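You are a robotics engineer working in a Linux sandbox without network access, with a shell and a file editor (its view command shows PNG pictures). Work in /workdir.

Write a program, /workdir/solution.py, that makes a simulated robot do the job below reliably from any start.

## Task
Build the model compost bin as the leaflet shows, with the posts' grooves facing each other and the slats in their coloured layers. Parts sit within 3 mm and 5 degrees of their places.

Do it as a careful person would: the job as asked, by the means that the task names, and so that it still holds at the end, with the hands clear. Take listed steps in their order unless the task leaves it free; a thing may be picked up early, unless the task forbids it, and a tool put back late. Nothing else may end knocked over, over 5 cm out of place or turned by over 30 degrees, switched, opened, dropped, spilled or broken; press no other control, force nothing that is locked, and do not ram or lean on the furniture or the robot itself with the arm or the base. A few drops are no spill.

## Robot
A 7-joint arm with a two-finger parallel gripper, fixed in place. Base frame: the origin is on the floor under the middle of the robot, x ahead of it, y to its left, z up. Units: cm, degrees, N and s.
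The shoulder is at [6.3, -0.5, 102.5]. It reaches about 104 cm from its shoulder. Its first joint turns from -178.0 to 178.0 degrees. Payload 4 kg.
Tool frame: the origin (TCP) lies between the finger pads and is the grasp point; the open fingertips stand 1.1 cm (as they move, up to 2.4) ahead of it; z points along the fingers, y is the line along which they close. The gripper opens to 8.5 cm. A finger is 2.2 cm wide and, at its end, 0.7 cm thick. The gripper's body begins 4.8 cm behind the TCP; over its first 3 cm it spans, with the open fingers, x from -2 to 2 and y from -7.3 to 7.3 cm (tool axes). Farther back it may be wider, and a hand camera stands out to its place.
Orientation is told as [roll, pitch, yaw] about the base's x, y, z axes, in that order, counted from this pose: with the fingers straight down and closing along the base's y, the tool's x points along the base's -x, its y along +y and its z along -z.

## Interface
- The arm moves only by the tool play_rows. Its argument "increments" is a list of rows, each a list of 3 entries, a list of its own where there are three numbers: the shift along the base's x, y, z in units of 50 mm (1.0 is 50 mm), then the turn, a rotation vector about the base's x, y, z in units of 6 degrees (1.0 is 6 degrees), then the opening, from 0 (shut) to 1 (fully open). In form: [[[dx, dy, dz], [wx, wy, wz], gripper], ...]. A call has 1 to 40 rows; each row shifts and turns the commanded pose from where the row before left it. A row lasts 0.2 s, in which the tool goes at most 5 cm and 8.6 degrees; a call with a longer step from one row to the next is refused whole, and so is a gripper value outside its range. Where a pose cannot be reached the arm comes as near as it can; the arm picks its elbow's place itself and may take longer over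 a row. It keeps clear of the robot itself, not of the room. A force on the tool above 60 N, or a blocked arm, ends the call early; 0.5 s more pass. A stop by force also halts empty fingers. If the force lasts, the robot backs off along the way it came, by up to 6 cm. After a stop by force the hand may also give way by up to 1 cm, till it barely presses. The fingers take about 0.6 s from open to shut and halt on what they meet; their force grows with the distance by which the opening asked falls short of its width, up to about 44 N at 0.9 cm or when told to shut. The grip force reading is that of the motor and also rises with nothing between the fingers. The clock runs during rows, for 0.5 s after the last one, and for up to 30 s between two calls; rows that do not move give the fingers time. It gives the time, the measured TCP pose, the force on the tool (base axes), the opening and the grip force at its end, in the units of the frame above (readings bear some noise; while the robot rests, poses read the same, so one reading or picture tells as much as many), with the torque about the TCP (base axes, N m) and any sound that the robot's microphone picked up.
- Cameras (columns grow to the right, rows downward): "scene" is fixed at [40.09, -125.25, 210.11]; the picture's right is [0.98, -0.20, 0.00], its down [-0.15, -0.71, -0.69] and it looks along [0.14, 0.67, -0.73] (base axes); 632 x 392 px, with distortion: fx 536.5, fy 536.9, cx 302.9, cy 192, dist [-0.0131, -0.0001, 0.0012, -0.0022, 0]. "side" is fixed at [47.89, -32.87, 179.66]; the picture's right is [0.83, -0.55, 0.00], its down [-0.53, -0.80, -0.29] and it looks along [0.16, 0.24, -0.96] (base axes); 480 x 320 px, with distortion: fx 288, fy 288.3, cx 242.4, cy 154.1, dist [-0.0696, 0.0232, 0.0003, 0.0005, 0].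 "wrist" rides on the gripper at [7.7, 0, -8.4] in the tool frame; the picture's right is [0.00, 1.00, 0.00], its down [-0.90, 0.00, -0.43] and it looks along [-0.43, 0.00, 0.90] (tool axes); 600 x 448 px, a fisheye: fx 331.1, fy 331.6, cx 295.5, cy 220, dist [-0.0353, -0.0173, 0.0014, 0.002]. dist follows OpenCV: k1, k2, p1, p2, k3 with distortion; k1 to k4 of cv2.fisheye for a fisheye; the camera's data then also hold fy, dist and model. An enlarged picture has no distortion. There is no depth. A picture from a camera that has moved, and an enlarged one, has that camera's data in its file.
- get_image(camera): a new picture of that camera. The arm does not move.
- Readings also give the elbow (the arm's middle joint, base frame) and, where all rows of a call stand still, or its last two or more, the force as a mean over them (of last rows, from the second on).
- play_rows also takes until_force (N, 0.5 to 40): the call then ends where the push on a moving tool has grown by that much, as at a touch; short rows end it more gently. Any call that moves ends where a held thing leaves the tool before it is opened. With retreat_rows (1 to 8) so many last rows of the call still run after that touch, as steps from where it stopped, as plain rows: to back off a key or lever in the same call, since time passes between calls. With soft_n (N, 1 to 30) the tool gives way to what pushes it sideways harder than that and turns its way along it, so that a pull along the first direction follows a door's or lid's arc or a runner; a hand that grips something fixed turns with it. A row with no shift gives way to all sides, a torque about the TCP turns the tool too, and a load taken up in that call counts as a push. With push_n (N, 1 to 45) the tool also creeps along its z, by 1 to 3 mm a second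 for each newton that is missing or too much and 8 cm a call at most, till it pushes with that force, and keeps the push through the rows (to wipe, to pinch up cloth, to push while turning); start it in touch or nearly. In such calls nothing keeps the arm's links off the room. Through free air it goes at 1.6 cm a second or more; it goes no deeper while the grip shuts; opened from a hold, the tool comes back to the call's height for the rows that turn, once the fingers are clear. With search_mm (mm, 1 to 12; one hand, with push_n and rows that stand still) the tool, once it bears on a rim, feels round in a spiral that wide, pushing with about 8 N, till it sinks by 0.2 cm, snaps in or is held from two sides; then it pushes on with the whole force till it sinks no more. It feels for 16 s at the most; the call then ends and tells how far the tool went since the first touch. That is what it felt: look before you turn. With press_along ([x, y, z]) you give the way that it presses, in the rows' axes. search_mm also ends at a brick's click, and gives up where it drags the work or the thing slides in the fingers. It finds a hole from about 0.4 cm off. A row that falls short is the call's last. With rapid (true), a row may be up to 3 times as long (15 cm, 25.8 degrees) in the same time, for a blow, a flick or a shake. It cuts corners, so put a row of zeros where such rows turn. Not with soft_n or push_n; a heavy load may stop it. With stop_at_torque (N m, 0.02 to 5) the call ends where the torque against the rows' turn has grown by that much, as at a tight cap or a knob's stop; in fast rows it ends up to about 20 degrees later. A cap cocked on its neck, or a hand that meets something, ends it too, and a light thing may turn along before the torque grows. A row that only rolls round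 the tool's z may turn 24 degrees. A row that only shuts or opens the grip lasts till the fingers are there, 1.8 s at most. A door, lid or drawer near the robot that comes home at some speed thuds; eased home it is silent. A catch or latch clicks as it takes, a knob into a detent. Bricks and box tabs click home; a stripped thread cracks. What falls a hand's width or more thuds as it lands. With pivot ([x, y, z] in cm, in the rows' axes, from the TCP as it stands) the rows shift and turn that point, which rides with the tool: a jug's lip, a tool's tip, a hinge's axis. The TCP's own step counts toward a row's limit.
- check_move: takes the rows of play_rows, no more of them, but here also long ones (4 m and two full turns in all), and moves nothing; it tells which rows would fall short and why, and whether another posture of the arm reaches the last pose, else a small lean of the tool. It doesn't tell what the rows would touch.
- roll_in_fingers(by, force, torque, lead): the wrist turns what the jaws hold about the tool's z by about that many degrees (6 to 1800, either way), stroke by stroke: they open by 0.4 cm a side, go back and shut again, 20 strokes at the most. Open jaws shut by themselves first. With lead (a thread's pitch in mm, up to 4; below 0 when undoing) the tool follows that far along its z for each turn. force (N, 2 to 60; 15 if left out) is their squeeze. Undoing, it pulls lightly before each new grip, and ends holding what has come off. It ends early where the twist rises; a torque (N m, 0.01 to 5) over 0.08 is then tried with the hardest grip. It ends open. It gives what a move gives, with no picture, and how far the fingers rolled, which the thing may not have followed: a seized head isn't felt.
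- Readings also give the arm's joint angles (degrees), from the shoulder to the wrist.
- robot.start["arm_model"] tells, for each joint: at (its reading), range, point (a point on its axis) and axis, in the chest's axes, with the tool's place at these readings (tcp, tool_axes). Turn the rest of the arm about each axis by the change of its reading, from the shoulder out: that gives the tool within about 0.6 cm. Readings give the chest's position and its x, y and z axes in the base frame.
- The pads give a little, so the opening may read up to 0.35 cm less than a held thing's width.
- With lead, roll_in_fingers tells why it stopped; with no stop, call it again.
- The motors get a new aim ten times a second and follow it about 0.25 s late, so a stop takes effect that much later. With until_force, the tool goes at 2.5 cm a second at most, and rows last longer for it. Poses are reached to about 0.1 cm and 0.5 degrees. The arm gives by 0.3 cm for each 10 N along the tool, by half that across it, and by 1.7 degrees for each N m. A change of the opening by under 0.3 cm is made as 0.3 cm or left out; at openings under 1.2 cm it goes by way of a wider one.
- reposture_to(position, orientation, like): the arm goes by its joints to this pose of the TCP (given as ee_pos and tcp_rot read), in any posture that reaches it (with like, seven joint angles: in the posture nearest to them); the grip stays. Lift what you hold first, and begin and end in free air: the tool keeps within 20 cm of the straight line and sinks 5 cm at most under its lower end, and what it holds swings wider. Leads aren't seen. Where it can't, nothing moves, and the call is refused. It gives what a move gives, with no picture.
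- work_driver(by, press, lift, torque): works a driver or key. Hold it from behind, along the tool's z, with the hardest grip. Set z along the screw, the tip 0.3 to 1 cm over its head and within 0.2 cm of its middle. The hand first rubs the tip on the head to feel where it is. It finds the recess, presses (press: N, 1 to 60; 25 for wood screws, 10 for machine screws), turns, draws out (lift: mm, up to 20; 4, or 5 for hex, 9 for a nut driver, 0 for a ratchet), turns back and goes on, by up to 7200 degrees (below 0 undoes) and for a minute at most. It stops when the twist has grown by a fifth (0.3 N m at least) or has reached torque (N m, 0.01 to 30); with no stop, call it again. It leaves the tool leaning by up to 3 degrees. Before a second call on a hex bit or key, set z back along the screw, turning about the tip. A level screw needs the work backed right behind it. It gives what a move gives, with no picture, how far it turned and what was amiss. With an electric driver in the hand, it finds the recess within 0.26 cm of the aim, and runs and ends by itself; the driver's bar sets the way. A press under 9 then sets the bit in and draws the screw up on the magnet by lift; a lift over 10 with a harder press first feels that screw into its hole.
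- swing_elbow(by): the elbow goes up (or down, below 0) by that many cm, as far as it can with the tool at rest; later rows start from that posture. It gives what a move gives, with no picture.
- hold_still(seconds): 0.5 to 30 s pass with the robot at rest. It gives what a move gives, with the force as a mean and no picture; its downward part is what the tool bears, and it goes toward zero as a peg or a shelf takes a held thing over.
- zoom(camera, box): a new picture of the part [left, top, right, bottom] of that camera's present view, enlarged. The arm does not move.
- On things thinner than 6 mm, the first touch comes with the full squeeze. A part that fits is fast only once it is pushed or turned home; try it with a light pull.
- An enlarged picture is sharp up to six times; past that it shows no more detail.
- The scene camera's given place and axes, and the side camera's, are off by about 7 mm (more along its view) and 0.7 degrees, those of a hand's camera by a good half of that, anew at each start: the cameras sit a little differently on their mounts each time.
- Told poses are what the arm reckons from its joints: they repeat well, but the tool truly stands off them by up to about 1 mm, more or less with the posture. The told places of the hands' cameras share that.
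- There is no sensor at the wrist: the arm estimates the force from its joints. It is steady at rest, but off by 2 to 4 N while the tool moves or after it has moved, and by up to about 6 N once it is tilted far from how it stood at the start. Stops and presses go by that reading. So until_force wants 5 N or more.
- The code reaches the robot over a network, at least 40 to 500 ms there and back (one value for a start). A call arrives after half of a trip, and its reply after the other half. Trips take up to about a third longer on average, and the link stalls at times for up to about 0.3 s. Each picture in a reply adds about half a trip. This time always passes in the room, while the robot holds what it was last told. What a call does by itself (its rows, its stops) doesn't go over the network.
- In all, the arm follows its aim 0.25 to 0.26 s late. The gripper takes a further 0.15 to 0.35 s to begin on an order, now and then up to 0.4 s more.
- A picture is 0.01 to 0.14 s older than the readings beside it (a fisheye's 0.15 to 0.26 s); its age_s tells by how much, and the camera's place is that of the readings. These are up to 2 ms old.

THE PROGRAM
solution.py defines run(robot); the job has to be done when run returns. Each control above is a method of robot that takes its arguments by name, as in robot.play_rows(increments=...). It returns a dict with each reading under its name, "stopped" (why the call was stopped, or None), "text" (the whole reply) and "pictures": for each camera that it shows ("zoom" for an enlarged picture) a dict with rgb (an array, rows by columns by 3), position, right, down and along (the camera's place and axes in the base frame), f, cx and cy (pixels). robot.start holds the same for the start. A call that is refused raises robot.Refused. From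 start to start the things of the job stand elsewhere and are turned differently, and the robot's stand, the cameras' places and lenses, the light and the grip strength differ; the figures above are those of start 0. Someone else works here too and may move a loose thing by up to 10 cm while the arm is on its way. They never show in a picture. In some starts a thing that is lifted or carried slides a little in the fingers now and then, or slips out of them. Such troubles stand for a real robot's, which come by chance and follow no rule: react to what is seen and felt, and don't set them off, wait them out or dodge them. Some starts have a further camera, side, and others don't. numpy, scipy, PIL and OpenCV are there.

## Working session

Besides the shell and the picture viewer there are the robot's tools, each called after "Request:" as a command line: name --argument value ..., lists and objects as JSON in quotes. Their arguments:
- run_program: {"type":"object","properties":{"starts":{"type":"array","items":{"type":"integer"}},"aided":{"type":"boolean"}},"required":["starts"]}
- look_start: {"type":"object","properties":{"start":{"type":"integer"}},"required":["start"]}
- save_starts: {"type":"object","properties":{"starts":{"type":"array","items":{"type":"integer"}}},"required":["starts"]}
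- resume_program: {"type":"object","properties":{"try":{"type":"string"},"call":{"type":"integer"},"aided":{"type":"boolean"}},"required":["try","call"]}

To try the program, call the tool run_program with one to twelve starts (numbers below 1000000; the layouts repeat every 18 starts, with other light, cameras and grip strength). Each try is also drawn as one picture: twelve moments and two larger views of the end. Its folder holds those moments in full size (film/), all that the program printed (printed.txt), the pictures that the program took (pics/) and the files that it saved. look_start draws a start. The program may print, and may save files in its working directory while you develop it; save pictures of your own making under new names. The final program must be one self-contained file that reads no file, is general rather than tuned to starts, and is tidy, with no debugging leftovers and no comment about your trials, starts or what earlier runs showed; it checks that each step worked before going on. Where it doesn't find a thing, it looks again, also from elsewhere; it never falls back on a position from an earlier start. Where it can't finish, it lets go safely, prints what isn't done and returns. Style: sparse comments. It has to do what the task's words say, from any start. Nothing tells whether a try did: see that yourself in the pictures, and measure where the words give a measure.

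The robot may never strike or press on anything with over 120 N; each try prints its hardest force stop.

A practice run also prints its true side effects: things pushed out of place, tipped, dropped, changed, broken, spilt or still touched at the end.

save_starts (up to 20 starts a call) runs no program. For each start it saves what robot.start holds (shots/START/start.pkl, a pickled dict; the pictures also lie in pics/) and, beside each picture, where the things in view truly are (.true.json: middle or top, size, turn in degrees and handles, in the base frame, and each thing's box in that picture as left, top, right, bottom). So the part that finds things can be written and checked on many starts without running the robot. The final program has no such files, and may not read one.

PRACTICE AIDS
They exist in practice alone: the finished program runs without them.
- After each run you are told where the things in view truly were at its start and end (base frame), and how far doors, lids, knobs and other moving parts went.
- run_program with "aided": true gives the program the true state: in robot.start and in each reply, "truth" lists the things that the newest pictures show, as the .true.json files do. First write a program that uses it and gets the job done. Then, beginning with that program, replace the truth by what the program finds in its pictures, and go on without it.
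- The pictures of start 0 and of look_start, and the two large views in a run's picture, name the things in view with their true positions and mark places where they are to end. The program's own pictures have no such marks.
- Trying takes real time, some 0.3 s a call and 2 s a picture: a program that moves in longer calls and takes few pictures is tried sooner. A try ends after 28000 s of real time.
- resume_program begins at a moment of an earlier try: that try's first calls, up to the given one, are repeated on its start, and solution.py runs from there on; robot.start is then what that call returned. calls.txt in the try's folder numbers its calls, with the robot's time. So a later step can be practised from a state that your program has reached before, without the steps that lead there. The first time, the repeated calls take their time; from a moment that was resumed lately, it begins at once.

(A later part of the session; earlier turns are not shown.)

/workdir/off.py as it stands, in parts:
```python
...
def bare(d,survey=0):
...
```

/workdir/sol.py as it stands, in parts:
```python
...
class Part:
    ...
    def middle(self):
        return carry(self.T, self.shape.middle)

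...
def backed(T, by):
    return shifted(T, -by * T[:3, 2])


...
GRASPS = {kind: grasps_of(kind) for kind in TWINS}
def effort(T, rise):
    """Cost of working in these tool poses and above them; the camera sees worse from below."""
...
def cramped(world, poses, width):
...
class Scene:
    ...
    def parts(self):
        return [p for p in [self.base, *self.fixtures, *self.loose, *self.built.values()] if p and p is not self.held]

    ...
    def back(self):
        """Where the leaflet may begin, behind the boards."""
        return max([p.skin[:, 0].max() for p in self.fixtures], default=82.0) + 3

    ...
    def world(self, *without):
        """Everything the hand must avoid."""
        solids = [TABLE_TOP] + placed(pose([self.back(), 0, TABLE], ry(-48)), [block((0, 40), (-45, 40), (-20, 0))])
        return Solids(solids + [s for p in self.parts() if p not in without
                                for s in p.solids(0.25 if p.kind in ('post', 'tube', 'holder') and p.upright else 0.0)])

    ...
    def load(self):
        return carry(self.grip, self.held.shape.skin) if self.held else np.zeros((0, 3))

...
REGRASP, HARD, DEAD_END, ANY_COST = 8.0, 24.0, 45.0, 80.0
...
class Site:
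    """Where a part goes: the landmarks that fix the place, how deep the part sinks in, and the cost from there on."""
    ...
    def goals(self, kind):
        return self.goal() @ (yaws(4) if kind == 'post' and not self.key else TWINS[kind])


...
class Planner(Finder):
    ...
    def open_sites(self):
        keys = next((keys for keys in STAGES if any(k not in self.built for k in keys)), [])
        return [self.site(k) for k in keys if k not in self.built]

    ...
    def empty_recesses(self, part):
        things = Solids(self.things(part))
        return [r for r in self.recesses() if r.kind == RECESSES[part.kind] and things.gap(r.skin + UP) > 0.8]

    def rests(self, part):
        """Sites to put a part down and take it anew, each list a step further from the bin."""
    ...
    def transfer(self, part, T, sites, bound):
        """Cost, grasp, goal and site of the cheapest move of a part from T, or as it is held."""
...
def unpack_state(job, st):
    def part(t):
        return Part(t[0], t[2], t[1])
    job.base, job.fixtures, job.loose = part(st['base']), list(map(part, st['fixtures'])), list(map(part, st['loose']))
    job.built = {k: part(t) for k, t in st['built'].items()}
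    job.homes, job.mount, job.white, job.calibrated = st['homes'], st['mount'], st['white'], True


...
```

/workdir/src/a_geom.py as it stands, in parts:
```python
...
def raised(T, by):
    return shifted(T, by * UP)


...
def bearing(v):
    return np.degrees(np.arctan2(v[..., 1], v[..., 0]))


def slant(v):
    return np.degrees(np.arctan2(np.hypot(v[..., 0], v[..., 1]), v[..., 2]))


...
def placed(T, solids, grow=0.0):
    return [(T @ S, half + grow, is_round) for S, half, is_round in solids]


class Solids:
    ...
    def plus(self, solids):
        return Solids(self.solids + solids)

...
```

View /workdir/runs/019_start6/f025.jpg

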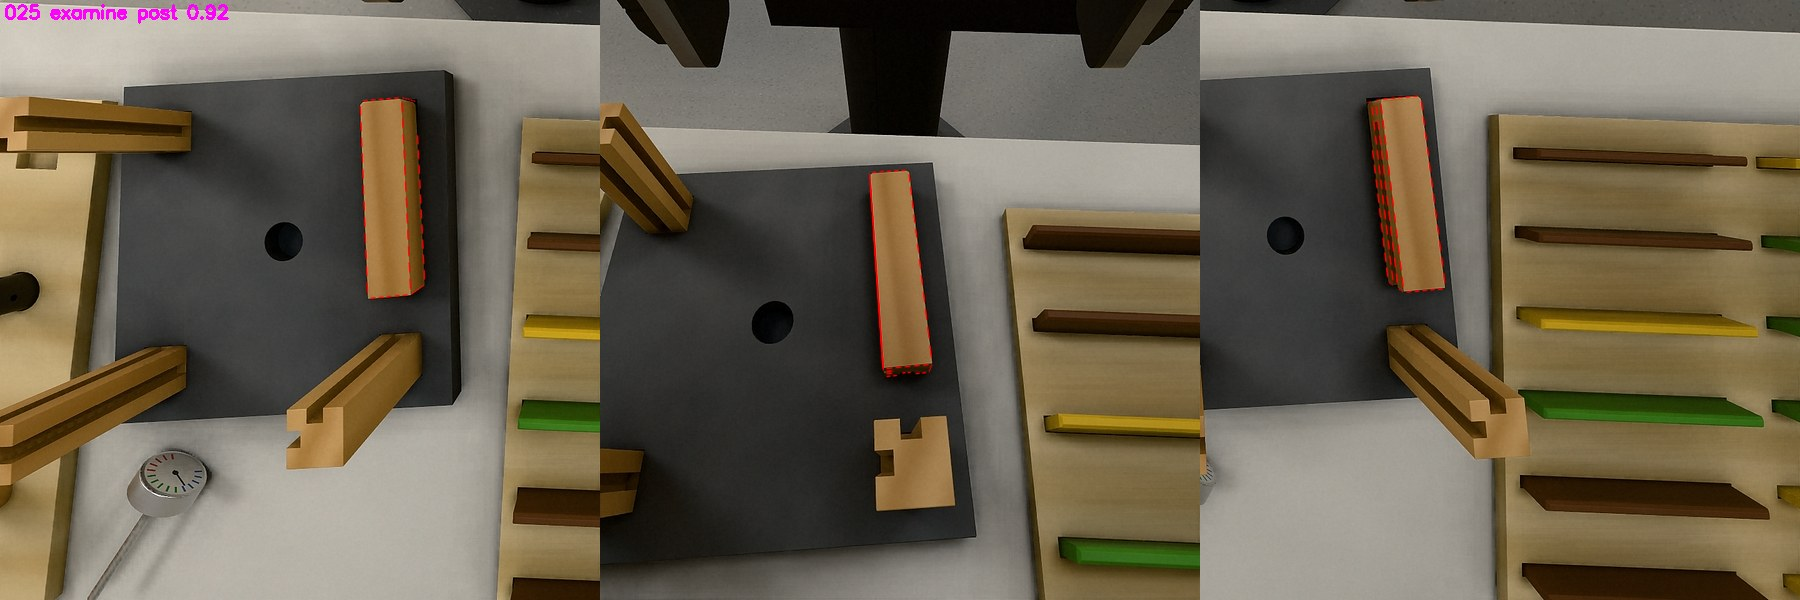

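```bash
cd /workdir && cat src/a_geom.py src/b_vision.py src/c_detect.py
```

```text
"""Builds the model compost bin. Units: cm, degrees, N."""
import contextlib
import itertools
from collections import namedtuple

import cv2
import numpy as np
from scipy import ndimage, optimize, sparse
from scipy.sparse.csgraph import dijkstra
from scipy.spatial.transform import Rotation

norm, inv = np.linalg.norm, np.linalg.inv
UP = np.array([0.0, 0.0, 1.0])


# ---------------------------------------------------------------- geometry

def spin(vector):
    return cv2.Rodrigues(np.radians(np.array(vector, float)))[0]


def rx(angle):
    return spin([angle, 0, 0])


def ry(angle):
    return spin([0, angle, 0])


def rz(angle):
    return spin([0, 0, angle])


def pose(place=(0, 0, 0), axes=np.eye(3)):
    T = np.eye(4)
    T[:3, :3], T[:3, 3] = axes, place
    return T


def turned(axes):
    return pose(axes=axes)


def shifted(T, by):
    return pose(by) @ T


def raised(T, by):
    return shifted(T, by * UP)


def carry(T, points):
    return np.asarray(points, float) @ T[:3, :3].T + T[:3, 3]


def nudged(T, step):
    return T @ pose(step[:3], spin(step[3:]))


def difference(A, B):
    """Shift and rotation vector that lead from pose A to pose B, in the base's axes."""
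    return B[:3, 3] - A[:3, 3], Rotation.from_matrix(B[:3, :3] @ A[:3, :3].T).as_rotvec(degrees=True)


def nearest(poses, T):
    return min(poses, key=lambda S: norm(difference(S, T)[1]))


def between(A, B, share):
    shift, turn = difference(A, B)
    return pose(A[:3, 3] + share * shift, spin(share * turn) @ A[:3, :3])


def bearing(v):
    return np.degrees(np.arctan2(v[..., 1], v[..., 0]))


def slant(v):
    return np.degrees(np.arctan2(np.hypot(v[..., 0], v[..., 1]), v[..., 2]))


def unit(v):
    return v / norm(v, axis=-1, keepdims=True)


def block(x, y, z):
    low, high = np.array([x, y, z], float).T
    return pose((low + high) / 2), (high - low) / 2, False


def rod(radius, z):
    return pose([0, 0, (z[0] + z[1]) / 2]), np.array([radius, radius, (z[1] - z[0]) / 2]), True


def placed(T, solids, grow=0.0):
    return [(T @ S, half + grow, is_round) for S, half, is_round in solids]


class Solids:
    """A set of boxes and cylinders."""

    def __init__(self, solids):
        self.solids = list(solids)
        frames = np.array([s[0] for s in solids])
        self.axes, self.centre = frames[:, :3, :3], frames[:, None, :3, 3]
        self.half = np.array([s[1] for s in solids])[:, None]
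        self.round = np.array([s[2] for s in solids])

    def plus(self, solids):
        return Solids(self.solids + solids)

    def distances(self, points, which=slice(None)):
        q = np.abs((points - self.centre[which]) @ self.axes[which])
        r = self.round[which]
        q[r, :, 0] = np.hypot(q[r, :, 0], q[r, :, 1])
        q -= self.half[which]
        q[r, :, 1] = -np.inf
        return norm(np.maximum(q, 0), axis=2) + np.minimum(q.max(2), 0)

    def gap(self, points, enough=3.0):
        """Least distance of the points from the solids, up to `enough`."""
        extent = (np.abs(self.axes) * self.half).sum(2) + enough
        centre = self.centre[:, 0]
        points = points[points[:, 2] < (centre + extent)[:, 2].max()]
        if not len(points):
            return enough
        near = ((centre - extent < points.max(0)) & (centre + extent > points.min(0))).all(1)
        return min(enough, self.distances(points, near).min()) if near.any() else enough

    def hit(self, origins, ways):
        """How far along each way, in its own lengths, the first solid lies."""
        origins, ways = np.broadcast_arrays(origins, ways)
        if len(ways) > 3000:
            return np.concatenate([self.hit(origins[k:k + 3000], ways[k:k + 3000]) for k in range(0, len(ways), 3000)])
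        o, d = (origins - self.centre) @ self.axes, ways @ self.axes + 1e-12
        first, second = (-self.half - o) / d, (self.half - o) / d
        enter, leave = np.minimum(first, second), np.maximum(first, second)
        r = self.round
        a, b = (d[r, :, :2] ** 2).sum(2), (d[r, :, :2] * o[r, :, :2]).sum(2)
        root = b * b - a * ((o[r, :, :2] ** 2).sum(2) - self.half[r, :, 0] ** 2)
        root = np.where(root > 0, np.sqrt(np.abs(root)), -1.0)
        enter[r, :, 0], leave[r, :, 0] = (-b - root) / a, (-b + root) / a
        enter = np.maximum(enter.max(2), 0)
        return np.where(enter < leave.min(2), enter, np.inf).min(0)

    def hide(self, eye, points):
        return self.hit(eye, points - eye) < 1


def strokes(corners, piece, closed=True):
    """Short line segments along a polygon, leaving out its corners."""
    corners = np.array(corners, float)
    out = []
    for a, b in list(zip(corners, np.roll(corners, -1, 0)))[:None if closed else -1]:
        length = norm(b - a)
        rim = min(0.15, 0.12 * piece / length + 0.03 / length)
        p = a + np.linspace(rim, 1 - rim, max(1, round(length / piece)) + 1)[:, None] * (b - a)
        out.append(np.stack([p[:-1], p[1:]], 1))
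    return np.concatenate(out)


def rectangle(a, b, z, x=0.0, y=0.0):
    return [[x + a, y + b, z], [x - a, y + b, z], [x - a, y - b, z], [x + a, y - b, z]]


def ring(radius, z, n=24):
    a = np.arange(n + 1) * 2 * np.pi / n
    radius *= 1 + (np.pi / n) ** 2 / 3
    p = np.stack([radius * np.cos(a), radius * np.sin(a), np.full(n + 1, z)], 1)
    return np.stack([p[:-1], p[1:]], 1)


def prism(outline, z0, z1, piece):
    xy = np.array(outline, float)[:, :2]
    ends = [strokes(np.c_[xy, np.full(len(xy), z)], piece) for z in (z0, z1)]
    return ends + [strokes([[*p, z0], [*p, z1]], 2 * piece, False) for p in xy]


def skin(solids, spacing):
    """Points on the surfaces of solids."""
    out = []
    for S, half, is_round in solids:
        ticks = [np.linspace(-h, h, int(np.ceil(2 * h / spacing)) + 1) for h in half]
        if is_round:
            p = np.concatenate([ring(half[0], z, max(6, int(7 * half[0] / spacing)))[:, 0] for z in ticks[2]])
        else:
            p = np.array(list(itertools.product(*ticks)))
            p = p[(np.abs(p) > half - 1e-6).any(1)]
        out.append(carry(S, p))
    return np.concatenate(out)


def patches(solid, count=450):
    """Points on a solid, and their normals scaled by the area that each stands for."""
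    S, half, is_round = solid
    cells = np.maximum(2, np.round(half * np.sqrt(count / 2 / (half @ np.roll(half, 1))))).astype(int)
    ticks = [((np.arange(n) + 0.5) / n * 2 - 1) * h for n, h in zip(cells, half)]
    points, normals = [], []
    for axis, side in itertools.product(range(3), (-1, 1)):
        p = np.array(list(itertools.product(*[[side * half[k]] if k == axis else ticks[k] for k in range(3)])))
        normal = np.tile(side * np.eye(3)[axis], (len(p), 1))
        if is_round:
            p[:, :2] *= (np.abs(p[:, :2]).max(1) / (norm(p[:, :2], axis=1) + 1e-9))[:, None]
            normal = np.pi / 4 * (normal if axis == 2 else unit(p * [1, 1, 0]))
        points.append(carry(S, p))
        normals.append(normal * 4 * half.prod() / half[axis] / len(p))
    return np.concatenate(points), np.concatenate(normals)


class Shape:
    def __init__(self, solids, lines, core=None):
        self.solids, self.lines = solids, np.concatenate(lines)
        self.core = Solids(placed(np.eye(4), core or solids, -0.012))
        self.skin = skin(solids, 0.8)
        self.middle = (self.skin.min(0) + self.skin.max(0)) / 2
        self.points, self.normals = patches(solids[0])

    def facets(self, T, eye):
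        """Surface points in pose T, and the area that each shows to an eye."""
        points = carry(T, self.points)
        return points, np.maximum(0, (self.normals @ T[:3, :3].T * unit(eye - points)).sum(1))

    def edges(self, eye):
        """The edge segments that an eye (in the shape's frame) sees."""
        lines = [self.lines]
        for S, (radius, _, h), is_round in self.solids:
            if is_round and norm(eye[:2]) > radius:
                for side in (1, -1):
                    a = np.arctan2(eye[1], eye[0]) + side * np.arccos(radius / norm(eye[:2]))
                    p = S[:3, 3] + [radius * np.cos(a), radius * np.sin(a), 0]
                    lines.append(strokes([p - h * UP, p + h * UP], min(h, 1.1), False))
        lines = np.concatenate(lines)
        return lines[~self.core.hide(eye, lines.mean(1))]


class Plank(Shape):
    """A board on edge, with its long edges bevelled."""

    def __init__(self, length, thickness, height, bevel):
        a, b = length / 2 - 0.02, thickness / 2

        def long_edges(y, z):
            return [strokes([[-a, v, w], [a, v, w]], 1.2, False) for v in (-y, y) for w in (z, height - z)]

        ends = [strokes([[x, y, 0.2], [x, y, height - 0.2]], 1.0, False) for x in (-a, a) for y in (-b, b)]
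        tips = [strokes([[x, 0.08 - b, z], [x, b - 0.08, z]], 0.11, False) for x in (-a, a) for z in (0.04, height - 0.04)]
        super().__init__([block((-length / 2, length / 2), (-b, b), (0, height))], long_edges(b, bevel) + ends + tips,
                         [block((-a, a), (-b, b), (bevel, height - bevel))])
        self.outline = np.concatenate(long_edges(b - bevel, 0) + ends)
        self.body = self.core.plus(placed(np.eye(4), [block((-a, a), (bevel - b, b - bevel), (0, height))], -0.012))

    def edges(self, eye):
        """Seen on its face, only its outline shows well."""
        if abs(eye[1]) < abs(eye[2] - self.middle[2]):
            return super().edges(eye)
        return self.outline[np.isinf(self.body.hit(eye, self.outline.mean(1) - eye))]


# ---------------------------------------------------------------- the kit

TABLE = 74.0
BASE_H, SOCKET_DEPTH, PITCH, BOARD_H, SLOT_DEPTH = 2.2, 1.5, 7.0, 1.2, 0.8
POST_H, TUBE_H, SLAT_H, LID_H, COLLAR_H, LID_FOOT = 11.1, 14.5, 3.2, 0.8, 2.0, 0.4
DIAL_R, DIAL_H, STEM_R, STEM_L, REST_TILT, HOLDER_H = 1.8, 1.2, 0.22, 7.0, 14.0, 7.2
COLOURS = ('brown', 'green', 'yellow')
CORNERS = [(-1, -1), (1, -1), (1, 1), (-1, 1)]
POST_SECTION = [(1.2, 1.2), (0.35, 1.2), (0.35, 0.6), (-0.35, 0.6), (-0.35, 1.2), (-1.2, 1.2), (-1.2, -1.2),
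                (1.2, -1.2), (1.2, -0.35), (0.6, -0.35), (0.6, 0.35), (1.2, 0.35)]

SHAPES = {
    'base': Shape([block((-10, 10), (-10, 10), (-BASE_H, 0))],
                  [strokes(rectangle(10, 10, 0), 2.0), ring(1.15, 0, 12)]
                  + [strokes(rectangle(1.25, 1.25, 0, PITCH * a, PITCH * b), 0.8) for a, b in CORNERS]),
    'post': Shape([block((-1.2, 1.2), (-1.2, 1.2), (0, POST_H))], prism(POST_SECTION, 0, POST_H, 0.45)),
    'tube': Shape([rod(1.1, (0, TUBE_H))], [ring(1.1, 0), ring(1.1, TUBE_H), ring(0.55, TUBE_H, 12)]),
    'slat': Plank(12.7, 0.6, SLAT_H, 0.15),
    'lid': Shape([block((-8.7, 8.7), (-8.7, 8.7), (0, LID_H)), rod(2.2, (-LID_FOOT, LID_H + COLLAR_H))],
                 [strokes(rectangle(8.7, 8.7, z), 1.2) for z in (0, LID_H)]
                 + [ring(2.2, LID_H + 0.02), ring(2.2, LID_H + COLLAR_H), ring(1.2, LID_H + COLLAR_H)]),
    'thermometer': Shape([rod(DIAL_R, (0, DIAL_H)), rod(STEM_R, (0.6 - STEM_L, 0))],
                         [ring(DIAL_R, 0), ring(DIAL_R, DIAL_H)]),
    'holder': Shape([rod(1.1, (0, HOLDER_H))], [ring(1.1, 0.02), ring(1.1, HOLDER_H), ring(0.32, HOLDER_H, 8)]),
    'socket': Shape([block((-1, 1), (-1, 1), (-1, -0.5))], [strokes(rectangle(1.27, 1.27, 0), 0.35)]),
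    'hole': Shape([block((-0.5, 0.5), (-0.5, 0.5), (-1, -0.5))], [ring(1.15, 0)]),
    'slot': Shape([block((-6, 6), (-0.2, 0.2), (-1, -0.5))], [strokes(rectangle(6.46, 0.38, 0), 0.4)]),
}
SHAPES['rack'] = SHAPES['tray'] = Shape([block((-15, 15), (-15.2, 15.2), (-BOARD_H, 0))], [strokes(rectangle(15, 15.2, 0), 2.0)])


# ---------------------------------------------------------------- pictures and model fitting

class View:
    """One picture with its camera; `mount` corrects the told place of the camera."""

    def __init__(self, picture, mount, hand=(), white=None):
        self.rgb = picture['rgb']
        self.image = self.rgb.astype(np.float32)
        u, _, vt = np.linalg.svd(np.stack([picture[k] for k in ('right', 'down', 'along')], 1))
        self.told = pose(picture['position'], u @ vt)
        self.focal = np.array([picture['f'], picture.get('fy', picture['f'])])
        self.centre = np.array([picture['cx'], picture['cy']])
        self.fisheye = picture['dist'] if picture.get('model') == 'fisheye' else None
        self.size = np.array(self.rgb.shape[1::-1])
        self.hand, self.white, self.tensor = list(hand), white, (None, None)
        self.remount(mount)

    def remount(self, mount):
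        T = nudged(self.told, mount)
        self.axes, self.eye, self.plans = T[:3, :3], T[:3, 3], {}
        return self

    def project(self, points):
        q = (points - self.eye) @ self.axes
        if self.fisheye is None:
            return q[..., :2] / np.maximum(q[..., 2:], 1e-3) * self.focal + self.centre
        h = np.hypot(q[..., 0], q[..., 1]) + 1e-9
        t = np.minimum(np.arctan2(h, q[..., 2]), 1.5)
        t = t * np.polyval([*self.fisheye[::-1], 1], t * t)
        return q[..., :2] * (t / h)[..., None] * self.focal + self.centre

    def covers(self, uv, rim=3):
        inside = ((uv > rim) & (uv < self.size - 1 - rim)).all(-1)
        return inside if self.fisheye is None else inside & (norm((uv - self.centre) / self.focal, axis=-1) < 0.97)

    def scale(self, points):
        return self.focal[0] / norm(points - self.eye, axis=-1)

    def sample(self, image, uv):
        flat = uv.reshape(-1, uv.shape[-2], 2).astype(np.float32)
        out = cv2.remap(image, flat, None, cv2.INTER_LINEAR, borderMode=cv2.BORDER_REPLICATE)
        return out.reshape(uv.shape[:-1] + image.shape[2:])

    def gradients(self, blur):
        """Colour structure tensor, scaled so that a step of one level gives one."""
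        blur = max(1.0, round(2 * blur) / 2)
        if blur != self.tensor[0]:
            smooth = cv2.GaussianBlur(self.image, (0, 0), blur)
            gx, gy = (cv2.Sobel(smooth, cv2.CV_32F, *d, scale=blur * 2.5 / 8) for d in ((1, 0), (0, 1)))
            self.tensor = blur, np.stack([(gx * gx).mean(2), (gx * gy).mean(2), (gy * gy).mean(2)], 2)
        return self.tensor[1]

    def visible(self, shape, T, others):
        lines = shape.edges(carry(inv(T), self.eye))
        world = carry(T, lines)
        uv = self.project(world)
        keep = self.covers(uv).all(1) & (norm(uv[:, 1] - uv[:, 0], axis=1) > 1.5)
        return lines[keep & ~Solids(self.hand + list(others)).hide(self.eye, world.reshape(-1, 3)).reshape(-1, 2).any(1)]

    def match(self, lines, reach):
        """For each segment the picture edge near it: point, normal, contrast and weight."""
        uv = self.project(lines)
        along, middle = uv[:, 1] - uv[:, 0], uv.mean(1)
        normal = unit(along)[:, ::-1] * [1, -1]
        step = np.maximum(0.6, reach * self.scale(lines.mean(1)) / 8)
        ticks = np.arange(-14, 15)
        grid = (uv[:, 0, None, None] + along[:, None, None] * np.linspace(0.05, 0.95, 9)[:, None, None]
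                + (normal * step[:, None])[:, None, None] * ticks[:, None])
        profile = self.sample(self.image, grid).mean(1)
        slope = norm(ndimage.gaussian_filter1d(profile, 1.5, axis=1, order=1), axis=2) * 2.2
        peak = (slope[:, 1:-1] >= slope[:, :-2]) & (slope[:, 1:-1] > slope[:, 2:])
        merit = peak * np.sqrt(slope[:, 1:-1]) * np.maximum(0, 1 - (ticks[1:-1] / 10) ** 2)
        i, k = np.arange(len(lines)), merit.argmax(1) + 1
        a, b, c = slope[i, k - 1], slope[i, k], slope[i, k + 1]
        offset = (ticks[k] + 0.5 * (a - c) / np.minimum(a - 2 * b + c, -1e-6)) * step
        contrast = np.where(merit.max(1) > 0, b, 0)
        apart = middle[:, None] - middle[None]
        crowded = ((np.abs(normal @ normal.T) > 0.95) & (np.abs((apart * normal[:, None]).sum(2)) < 4)
                   & (np.abs((apart * unit(along)[:, None]).sum(2)) < 0.45 * norm(along, axis=1)[:, None])
                   & (norm(lines.mean(1)[:, None] - lines.mean(1), axis=2) > 0.25)).any(1)
        weight = np.clip((contrast - 2) / 6, 0, 1) * np.where(crowded, 0.2, 1.0)
        return middle + normal * np.where(contrast > 0, offset, 0)[:, None], normal, contrast, weight

    def misfit(self, lines, matches):
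        """Distances (cm) of segments from the edges that they were matched to."""
        point, normal = matches[:2]
        return ((self.project(lines).mean(1) - point) * normal).sum(1) / self.scale(lines.mean(1))


def descend(residual, x, sigma, weight, noise, rounds=4):
    """Robust least squares with a prior of the given spread around zero; spread 0 fixes a value."""
    free = np.flatnonzero(sigma)
    x = np.array(x, float)
    for _ in range(rounds):
        r = residual(x)
        J = np.stack([(residual(x + 1e-3 * np.eye(len(x))[k]) - r) / 1e-3 for k in free], 1)
        w = weight / (1 + (r / noise) ** 2) / (2 * noise) ** 2
        x[free] -= np.linalg.solve(J.T @ (J * w[:, None]) + np.diag(sigma[free] ** -2.0),
                                   J.T @ (w * r) + x[free] * sigma[free] ** -2.0)
    return x


def fit(views, shape, T, sigma, others=(), reach=0.3, frame=None):
    """Pose of a shape by its edges, and the share of its edges that the pictures confirm.

    `sigma` is the spread of the guess T along and about the axes of `frame`."""
    frame = pose(carry(T, shape.middle)) if frame is None else frame
    rest, x, sigma = inv(frame) @ T, np.zeros(6), np.array(sigma, float)
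    finest = 2.5 / max(v.scale(frame[:3, 3]) for v in views)
    for window in [max(finest, reach / 2 ** k) for k in range(5)]:
        T = nudged(frame, x) @ rest
        seen = [(v, lines) for v in views for lines in [v.visible(shape, T, others)] if len(lines)]
        if sum(len(lines) for _, lines in seen) < 8:
            return T, 0.0
        matches = [v.match(carry(T, lines), window) for v, lines in seen]

        def residual(y):
            S = nudged(frame, y) @ rest
            return np.concatenate([v.misfit(carry(S, lines), m) for (v, lines), m in zip(seen, matches)])

        x = descend(residual, x, sigma, np.concatenate([m[3] for m in matches]), window / 4)
    contrast = np.concatenate([m[2] for m in matches])
    close = np.abs(residual(x)) < np.concatenate([0.025 + 0.6 / v.scale(carry(T, l.mean(1))) for v, l in seen])
    return nudged(frame, x) @ rest, float(np.mean(close & (contrast > 3.5)))


def scan(views, shape, guesses, span, step, others=(), keep=3, plane=np.eye(3)[:2]):
    """The best few poses among the guesses, each shifted over a grid in a plane, judged by edges."""
    ticks = np.arange(-round(span / step), round(span / step) + 1) * step
    shifts = np.array(list(itertools.product(ticks, ticks))) @ plane
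    found = []
    for T in guesses:
        total, count = np.zeros(len(shifts)), 10
        for v in views:
            lines = carry(T, v.visible(shape, T, others))
            if not len(lines):
                continue
            lines = lines[::1 + len(lines) // 90]
            uv, middle = v.project(lines), lines.mean(1)
            ny, nx = (unit(uv[:, 1] - uv[:, 0]) * [-1, 1]).T
            tensor = v.sample(v.gradients(0.6 * step * v.scale(middle[0])), v.project(middle + shifts[:, None]))
            across = (tensor * np.stack([nx * nx, 2 * nx * ny, ny * ny], 1)).sum(2)
            energy = tensor[..., 0] + tensor[..., 2]
            total += ((2 * across - energy) / (energy + 60) * (energy / (energy + 1000) + 1) / 2).sum(1)
            count += len(lines)
        found.append((total.max() / count, shifted(T, shifts[total.argmax()])))
    return [T for _, T in sorted(found, key=lambda f: -f[0])[:keep]]


def fit_held(views, shape, T, sigma, pads):
    """Pose of a held part: as it was taken, unless a slide along the pads fits clearly better."""
    firm = fit(views, shape, T, sigma * [0.3, 1, 0.2, 1, 0.1, 1], (), 0.15, pads)
    if firm[1] > 0.95:
        return firm
    guesses = [pads @ turned(ry(a)) @ inv(pads) @ T for a in np.arange(-18, 18.1, 1.5)]
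    guesses = [T] + [S for span in (0.5, 1.4) for S in scan(views, shape, guesses, span, span / 16, (), 3, pads[:3, [0, 2]].T)]

    def merit(found):
        return found[1] - 0.01 * norm(np.r_[difference(np.eye(4), inv(pads) @ found[0] @ inv(T) @ pads)] / sigma * [1, 0, 1, 0, 1, 0]) ** 2

    slid = max((fit(views, shape, S, sigma, (), 0.15, pads) for S in guesses), key=merit)
    log('     tight %.2f loose %.2f' % (firm[1], slid[1]), np.r_[difference(np.eye(4), inv(pads) @ slid[0] @ inv(T) @ pads)])  #DBG
    return slid if merit(slid) > firm[1] + 0.05 else firm


def calibrate(views, base, mount, others=()):
    """Error of the camera's mount and pose of the base, from pictures of the base."""
    shape = SHAPES['base']
    flat = [2, 2, 1, 0.2, 0.2, 5]
    seen = []
    for v in views:
        guesses = [raised(base, h) @ turned(rz(a)) for a in range(-4, 5, 2) for h in (-2, -1, 0, 1, 2)]
        guesses = scan([v.remount(mount)], shape, guesses, 2.0, 0.15, others)
        T, share = max((fit([v], shape, S, [1, 1, 2, 2, 2, 3], others) for S in guesses), key=lambda f: f[1])
        if share > 0.6:
            lines = v.visible(shape, T, others)
            seen.append((v, lines, v.match(carry(T, lines), 0.1)))
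    if len(seen) < 4:
        return None

    def residual(x):
        T = nudged(base, x[6:])
        return np.concatenate([v.remount(x[:6]).misfit(carry(T, lines), m) for v, lines, m in seen])

    x = np.r_[mount, np.zeros(6)]
    for noise in (1.0, 0.3, 0.1, 0.04):
        x = descend(residual, x, np.array([1.0] * 6 + flat), np.concatenate([m[3] for *_, m in seen]), noise)
    return x[:6], nudged(base, x[6:]), float(np.median(np.abs(residual(x))))


# ---------------------------------------------------------------- finding things by colour

CELL = 0.2
GROUND = np.stack(np.meshgrid(np.arange(24, 96, CELL), np.arange(-80, 64, CELL), [0.0], indexing='ij'), -1)[:, :, 0]
# Ranges, with their softness, of redness, blueness and brightness.
MATERIALS = {
    'base': ((-0.06, 0.14, 0.06), (-0.14, 0.18, 0.08), (0.26, 0.62, 0.08)),
    'wood': ((0.12, 0.26, 0.05), (-0.55, -0.16, 0.08), (0.5, 2, 0.1)),
    'post': ((0.25, 0.58, 0.04), (-1.5, -0.25, 0.1), (0.16, 2, 0.1)),
    'lid': ((-3, -0.27, 0.1), (-0.62, 0.1, 0.1), (-1, 2, 0.1)),
    'brown': ((0.27, 0.78, 0.08), (-4, 1, 0.1), (-1, 0.38, 0.08)),
    'green': ((-0.78, -0.08, 0.1), (-4, -0.55, 0.1), (-1, 2, 0.1)),
    'yellow': ((0.17, 0.37, 0.06), (-4, -0.75, 0.15), (0.2, 2, 0.08)),
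}
ALIKE = {'post': ('post', 'yellow', 'brown'), 'yellow': ('yellow', 'post'), 'brown': ('brown', 'post', 'tube'),
         'tube': ('tube', 'brown'), 'green': ('green',), 'lid': ('lid', 'green')}


def band(x, low, high, soft):
    return np.clip((x - low) / soft + 0.5, 0, 1) * np.clip((high - x) / soft + 0.5, 0, 1)


def table_white(views):
    samples = []
    for v in views:
        uv = v.project(GROUND[60:300:4, 50:620:4] + TABLE * UP)
        samples.append(v.sample(v.image, uv)[v.covers(uv)])
    table = np.concatenate(samples)
    level = table.min(1)
    return np.median(table[(level >= np.percentile(level, 70)) & (level <= np.percentile(level, 92))], 0)


def tint(view, material):
    """How well each pixel matches a material, judged against the white of the table."""
    grain = float(np.clip(view.focal[0] / 500, 1, 2.5))
    r, g, b = cv2.split((cv2.GaussianBlur(view.image, (0, 0), 0.7 * grain) + 2) / (view.white + 2))
    red, blue = np.log(r / g) + 0.1 * g, np.log(b / g)
    if material == 'tube':
        return band(r - g, -0.04, 0.05, 0.02) * band(g - b, -1, 0.11, 0.03) * band(g, -1, 0.29, 0.06)
    reds, blues, greens = MATERIALS[material]
    return band(red, *reds) * band(blue, *blues) * band(g, *greens)


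def strange_edges(view, outlines):
    """How dense round each pixel the sharp edges are that the known outlines do not account for."""
    def slope(blur):
        smooth = cv2.GaussianBlur(np.log(view.image + 100), (0, 0), blur)
        return np.hypot(cv2.Sobel(smooth, -1, 1, 0), cv2.Sobel(smooth, -1, 0, 1)).mean(2)

    cm, grain = view.focal[0] / (view.eye[2] - TABLE), view.focal[0] / 500
    unknown, uv = np.ones(view.size[::-1], np.float32), view.project(outlines)
    cv2.polylines(unknown, uv[view.covers(uv, -200).all(1)].astype(np.int32), False, 0, int(0.6 * cm))
    fine = slope(grain)
    sharp = np.clip((fine - 1.3 * slope(3 * grain) - 2 * np.median(fine)) / 0.04 - 0.25, 0, 1) * unknown
    return cv2.GaussianBlur(sharp, (0, 0), 0.4 * cm)


def colour_share(views, material, shape, T, others):
    """The share of a shape's visible surface that has the material's colour."""
    matching, total = 0.0, 0.5
    for v in views:
        points, area = shape.facets(T, v.eye)
        uv = v.project(points)
        area = area * (v.covers(uv) & ~Solids(v.hand + list(others)).hide(v.eye, points))
        matching, total = matching + area @ v.sample(tint(v, material), uv), total + area.sum()
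    return matching / total


def unobstructed(view, z, solids):
    """The coarse cells of a plane in whose direction the picture shows none of the solids."""
    points = GROUND[1::3, 1::3] + z * UP
    free = view.covers(view.project(points), 8)
    free[free] = ~Solids(solids).hide(view.eye, view.eye + 1.5 * (points[free] - view.eye))
    return cv2.erode(free.astype(np.float32), np.ones((3, 3)))


def plan_view(views, cue, heights, known=()):
    """Map over the table of where the pictures agree at the given heights on a material, or on another cue."""
    total = weight = 1e-4
    for v in views:
        match = np.sqrt(cue(v) if callable(cue) else tint(v, cue))
        for z in heights:
            if z not in v.plans:
                points = GROUND[1::3, 1::3] + z * UP
                sharpness = np.minimum(v.scale(points) / 6, 2.0) ** 3
                v.plans[z] = v.project(points).astype(np.float32), (unobstructed(v, z, v.hand) * sharpness).astype(np.float32)
            uv, w = v.plans[z]
            uv, w = (cv2.resize(a, GROUND.shape[1::-1]) for a in (uv, w * unobstructed(v, z, known) if known else w))
            total, weight = total + w * v.sample(match, uv), weight + w
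    return ((total / (weight + 0.05)) ** 2).astype(np.float32)


def peaks(plan, half, yaws, count, least=0.2, contrast=0.8):
    """Places and turns at which a rectangle of the given half size stands out in a map."""
    n = int((np.hypot(*half) + 1) / CELL) + 2
    offsets = np.stack(np.meshgrid(*[np.arange(-n, n + 1) * CELL] * 2, indexing='ij'), -1)
    score, turn = np.full(plan.shape, -1.0), np.zeros(plan.shape)
    for yaw in yaws:
        out = (np.abs(offsets @ rz(yaw)[:2, :2]) - half).max(-1)
        inside, around = band(out, -99, 0, CELL), band(out, 0, 1, CELL)
        match = cv2.filter2D(plan, -1, inside / inside.sum() - contrast * around / around.sum())
        score, turn = np.maximum(score, match), np.where(match > score, yaw, turn)
    found = []
    while len(found) < count and score.max() > least:
        at = np.unravel_index(score.argmax(), score.shape)
        T = pose(GROUND[at], rz(turn[at]))
        found.append((T, float(score[at])))
        score[(np.abs(carry(inv(T), GROUND)[..., :2]) < 2 * np.array(half) + 0.6).all(-1)] = -1
    return found


def covered(view, solids):
    """The pixels of an enlarged picture that show one of the solids."""
    uv = np.stack(np.meshgrid(*[np.arange(2.5, n, 6) for n in view.size]), -1)
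    rays = np.dstack([(uv - view.centre) / view.focal, np.ones(uv.shape[:2])]) @ view.axes.T
    hit = np.isfinite(Solids(solids).hit(view.eye, rays.reshape(-1, 3))).reshape(uv.shape[:2])
    return cv2.resize(hit.astype(np.float32), view.rgb.shape[1::-1])


def evidence(view, material, alike, screens):
    """For each pixel, how much it speaks for or against a thing of the material that is not yet known."""
    vote = tint(view, material) - 0.45
    vote = np.where(covered(view, view.hand + screens) > 0.2, np.maximum(vote, 0), vote) * (covered(view, view.hand + alike) < 0.2)
    vote[[0, -1]] = vote[:, [0, -1]] = 0
    return cv2.GaussianBlur(vote, (0, 0), 2.0)


def lump(views, votes, centre, world):
    """Middle and axes (shortest first) of the largest piece of free space near a centre that all pictures vote for."""
    ticks = np.arange(-11, 11.1, 0.4)
    grid = np.stack(np.meshgrid(ticks, ticks, np.arange(0.2, 20, 0.4), indexing='ij'), -1) + [*centre[:2], TABLE]
    opinions = np.array([v.sample(vote, v.project(grid)) for v, vote in zip(views, votes)])
    full = (np.maximum(opinions, 0) + 2 * np.minimum(opinions, 0)).sum(0) > 0.7
    full[full] = world.distances(grid[full]).min(0) > 0
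    pieces, count = ndimage.label(full, np.ones((3, 3, 3)))
    points = grid[pieces == np.bincount(pieces.ravel())[1:].argmax() + 1] if count else []
    if len(points) < 20:
        return None
    return points.mean(0), np.linalg.eigh(np.cov(points.T))[1].T


def cover_best(views, votes, shape, T, floor):
    """The pose near T in which the shape's outlines hold the most votes, and their sum."""
    frame = pose(carry(T, shape.middle))
    rest = inv(frame) @ T

    def loss(x):
        S, total = nudged(frame, x) @ rest, 0.0
        for v, vote in zip(views, votes):
            points, area = shape.facets(S, v.eye)
            total -= (area * np.clip((points[:, 2] - floor) / 0.3 + 0.5, 0, 1)) @ v.sample(vote, v.project(points))
        return total

    best = optimize.minimize(loss, np.zeros(6), method='Nelder-Mead', options=dict(
        initial_simplex=np.r_[np.zeros((1, 6)), np.diag([0.8, 0.8, -0.8, 12, 12, 12])], xatol=0.1, fatol=0.02, maxfev=450))
    return nudged(frame, best.x) @ rest, -best.fun
```

```bash
cd /workdir && cat > t8.py <<'EOF'
from t3 import *
sol.log=lambda *a: None
d=load(sys.argv[1]); j=bare(d); st=d['states'][max(d['states'])]
unpack_state(j,st)
part=[p for p in j.loose if p.kind=='slat' and not p.upright][0]
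print(part.middle,[r.T[:3,3] for r in j.empty_recesses(part)], j.back())
sites=j.open_sites(); levels=[sites]
for level in j.rests(part):
    for rest in level:
        on=[(j.transfer(part,rest.settled(),later,80) or [np.inf])[0] for later in levels]
        rest.cost=REGRASP+min(on+[DEAD_END])
        to=j.transfer(part,part.T,[Site(rest.goal,rest.depth)],80)
        print(len(levels),rest.goal()[:3,3],'%.0f'%bearing(rest.goal()[:3,0]),'onward',np.round(on,1),'to',to and round(to[0],1))
    levels.append(level)
EOF
time python t8.py 019_start16
```

```text
[ 46.45 -42.92  75.67] [array([68.61,  1.12, 75.24])] 74.08992477079059
1 [68.61  1.12 74.44] 90 onward [1.] to None
2 [68.61  2.72 80.79] 90 onward [ 6.2 14.4] to None
3 [ 49.18 -35.15  75.62] 0 onward [inf inf inf] to 4.1
3 [ 48.47 -38.4   75.62] 30 onward [inf inf inf] to 4.1
3 [ 47.98 -42.03  75.62] 60 onward [inf inf inf] to 4.1
3 [ 47.76 -42.83  75.62] 90 onward [inf inf inf] to 4.1
3 [ 44.98 -43.72  75.62] 120 onward [inf inf inf] to 4.1
3 [ 48.47 -41.17  75.62] 150 onward [inf inf inf] to 4.1
real	0m11.384s
user	0m11.439s
sys	0m0.092s
```

```bash
cd /workdir && cat >> t8.py <<'EOF'
rest=levels[2][0]; g=GRASPS['slat']; world=j.world(part)
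print([ (p.name,p.middle[:2]) for p in j.parts() if p.kind in('lid','holder','thermometer','tray','rack')])
for gi,goal in enumerate(rest.goals('slat')):
    e=effort(goal@g.G,2.3)
    ok=[k for k in np.flatnonzero((e<80)&(g.width>1))]
    out=[]
    for k in ok:
        c=cramped(world,[raised(goal@g.G[k],h) for h in np.linspace(0,1.8,5)],4.0)
        T=goal@g.G[k]
        out.append((round(float((180-slant(T[:3,2]))*np.sign(T[2,0]+1e-3))),round(float(bearing(T[:3,0]))),c<np.inf))
    from collections import Counter
    print(gi,sorted(Counter(out).items()))
for rest in levels[3]:
    T=rest.goal(); e=effort(T@g.G,3.8); around=world.plus(placed(T,part.shape.solids)); out=[]
    for k in np.flatnonzero((e<80)&(g.width>1)):
        S=T@g.G[k]; lean=round(float((180-slant(S[:3,2]))*np.sign(S[2,0]+1e-3)))
        if abs(lean)>=40 and cramped(around,[backed(S,d) for d in (0,1,2.5,5)],4.6)<np.inf: out.append((lean,round(float(bearing(S[:3,0])))))
    print(T[:3,3],sorted(Counter(out).items()))
EOF
time python t8.py 019_start16 | tail -12
```

```text
3 [ 48.47 -41.17  75.62] 150 onward [inf inf inf] to 4.1
[('rack', array([56.05,  8.93])), ('tray', array([ 55.55, -48.72])), ('holder', array([ 63.76, -36.96])), ('lid', array([ 59.  , -57.01])), ('thermometer', array([ 60.33, -39.98]))]
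0 [((20, 0, True), 15), ((25, 0, True), 9)]
1 [((20, 0, True), 15), ((25, 0, True), 9)]
2 [((20, 0, True), 15), ((25, 0, True), 9)]
3 [((20, 0, True), 15), ((25, 0, True), 9)]
[ 49.18 -35.15  75.62] [((40, 180), 1)]
[ 48.47 -38.4   75.62] [((-55, -150), 4), ((-50, -150), 5), ((-45, -150), 5), ((-40, -150), 5), ((40, -150), 3), ((40, 30), 5), ((45, -150), 3), ((45, 30), 5), ((50, -150), 2), ((50, 30), 5), ((55, 30), 5), ((60, 30), 5), ((65, 30), 5), ((70, 30), 3)]
[ 47.98 -42.03  75.62] [((-50, -120), 3), ((-45, -120), 5), ((-40, -120), 5), ((-40, 60), 1), ((40, -120), 3), ((40, 60), 5), ((45, -120), 2), ((45, 60), 5), ((50, -120), 2), ((50, 60), 3), ((55, 60), 2), ((60, 60), 1)]
[ 47.76 -42.83  75.62] [((-40, 90), 1), ((40, -90), 3), ((45, -90), 1)]
[ 44.98 -43.72  75.62] []
[ 48.47 -41.17  75.62] []
real	0m13.191s
user	0m13.228s
sys	0m0.120s
```

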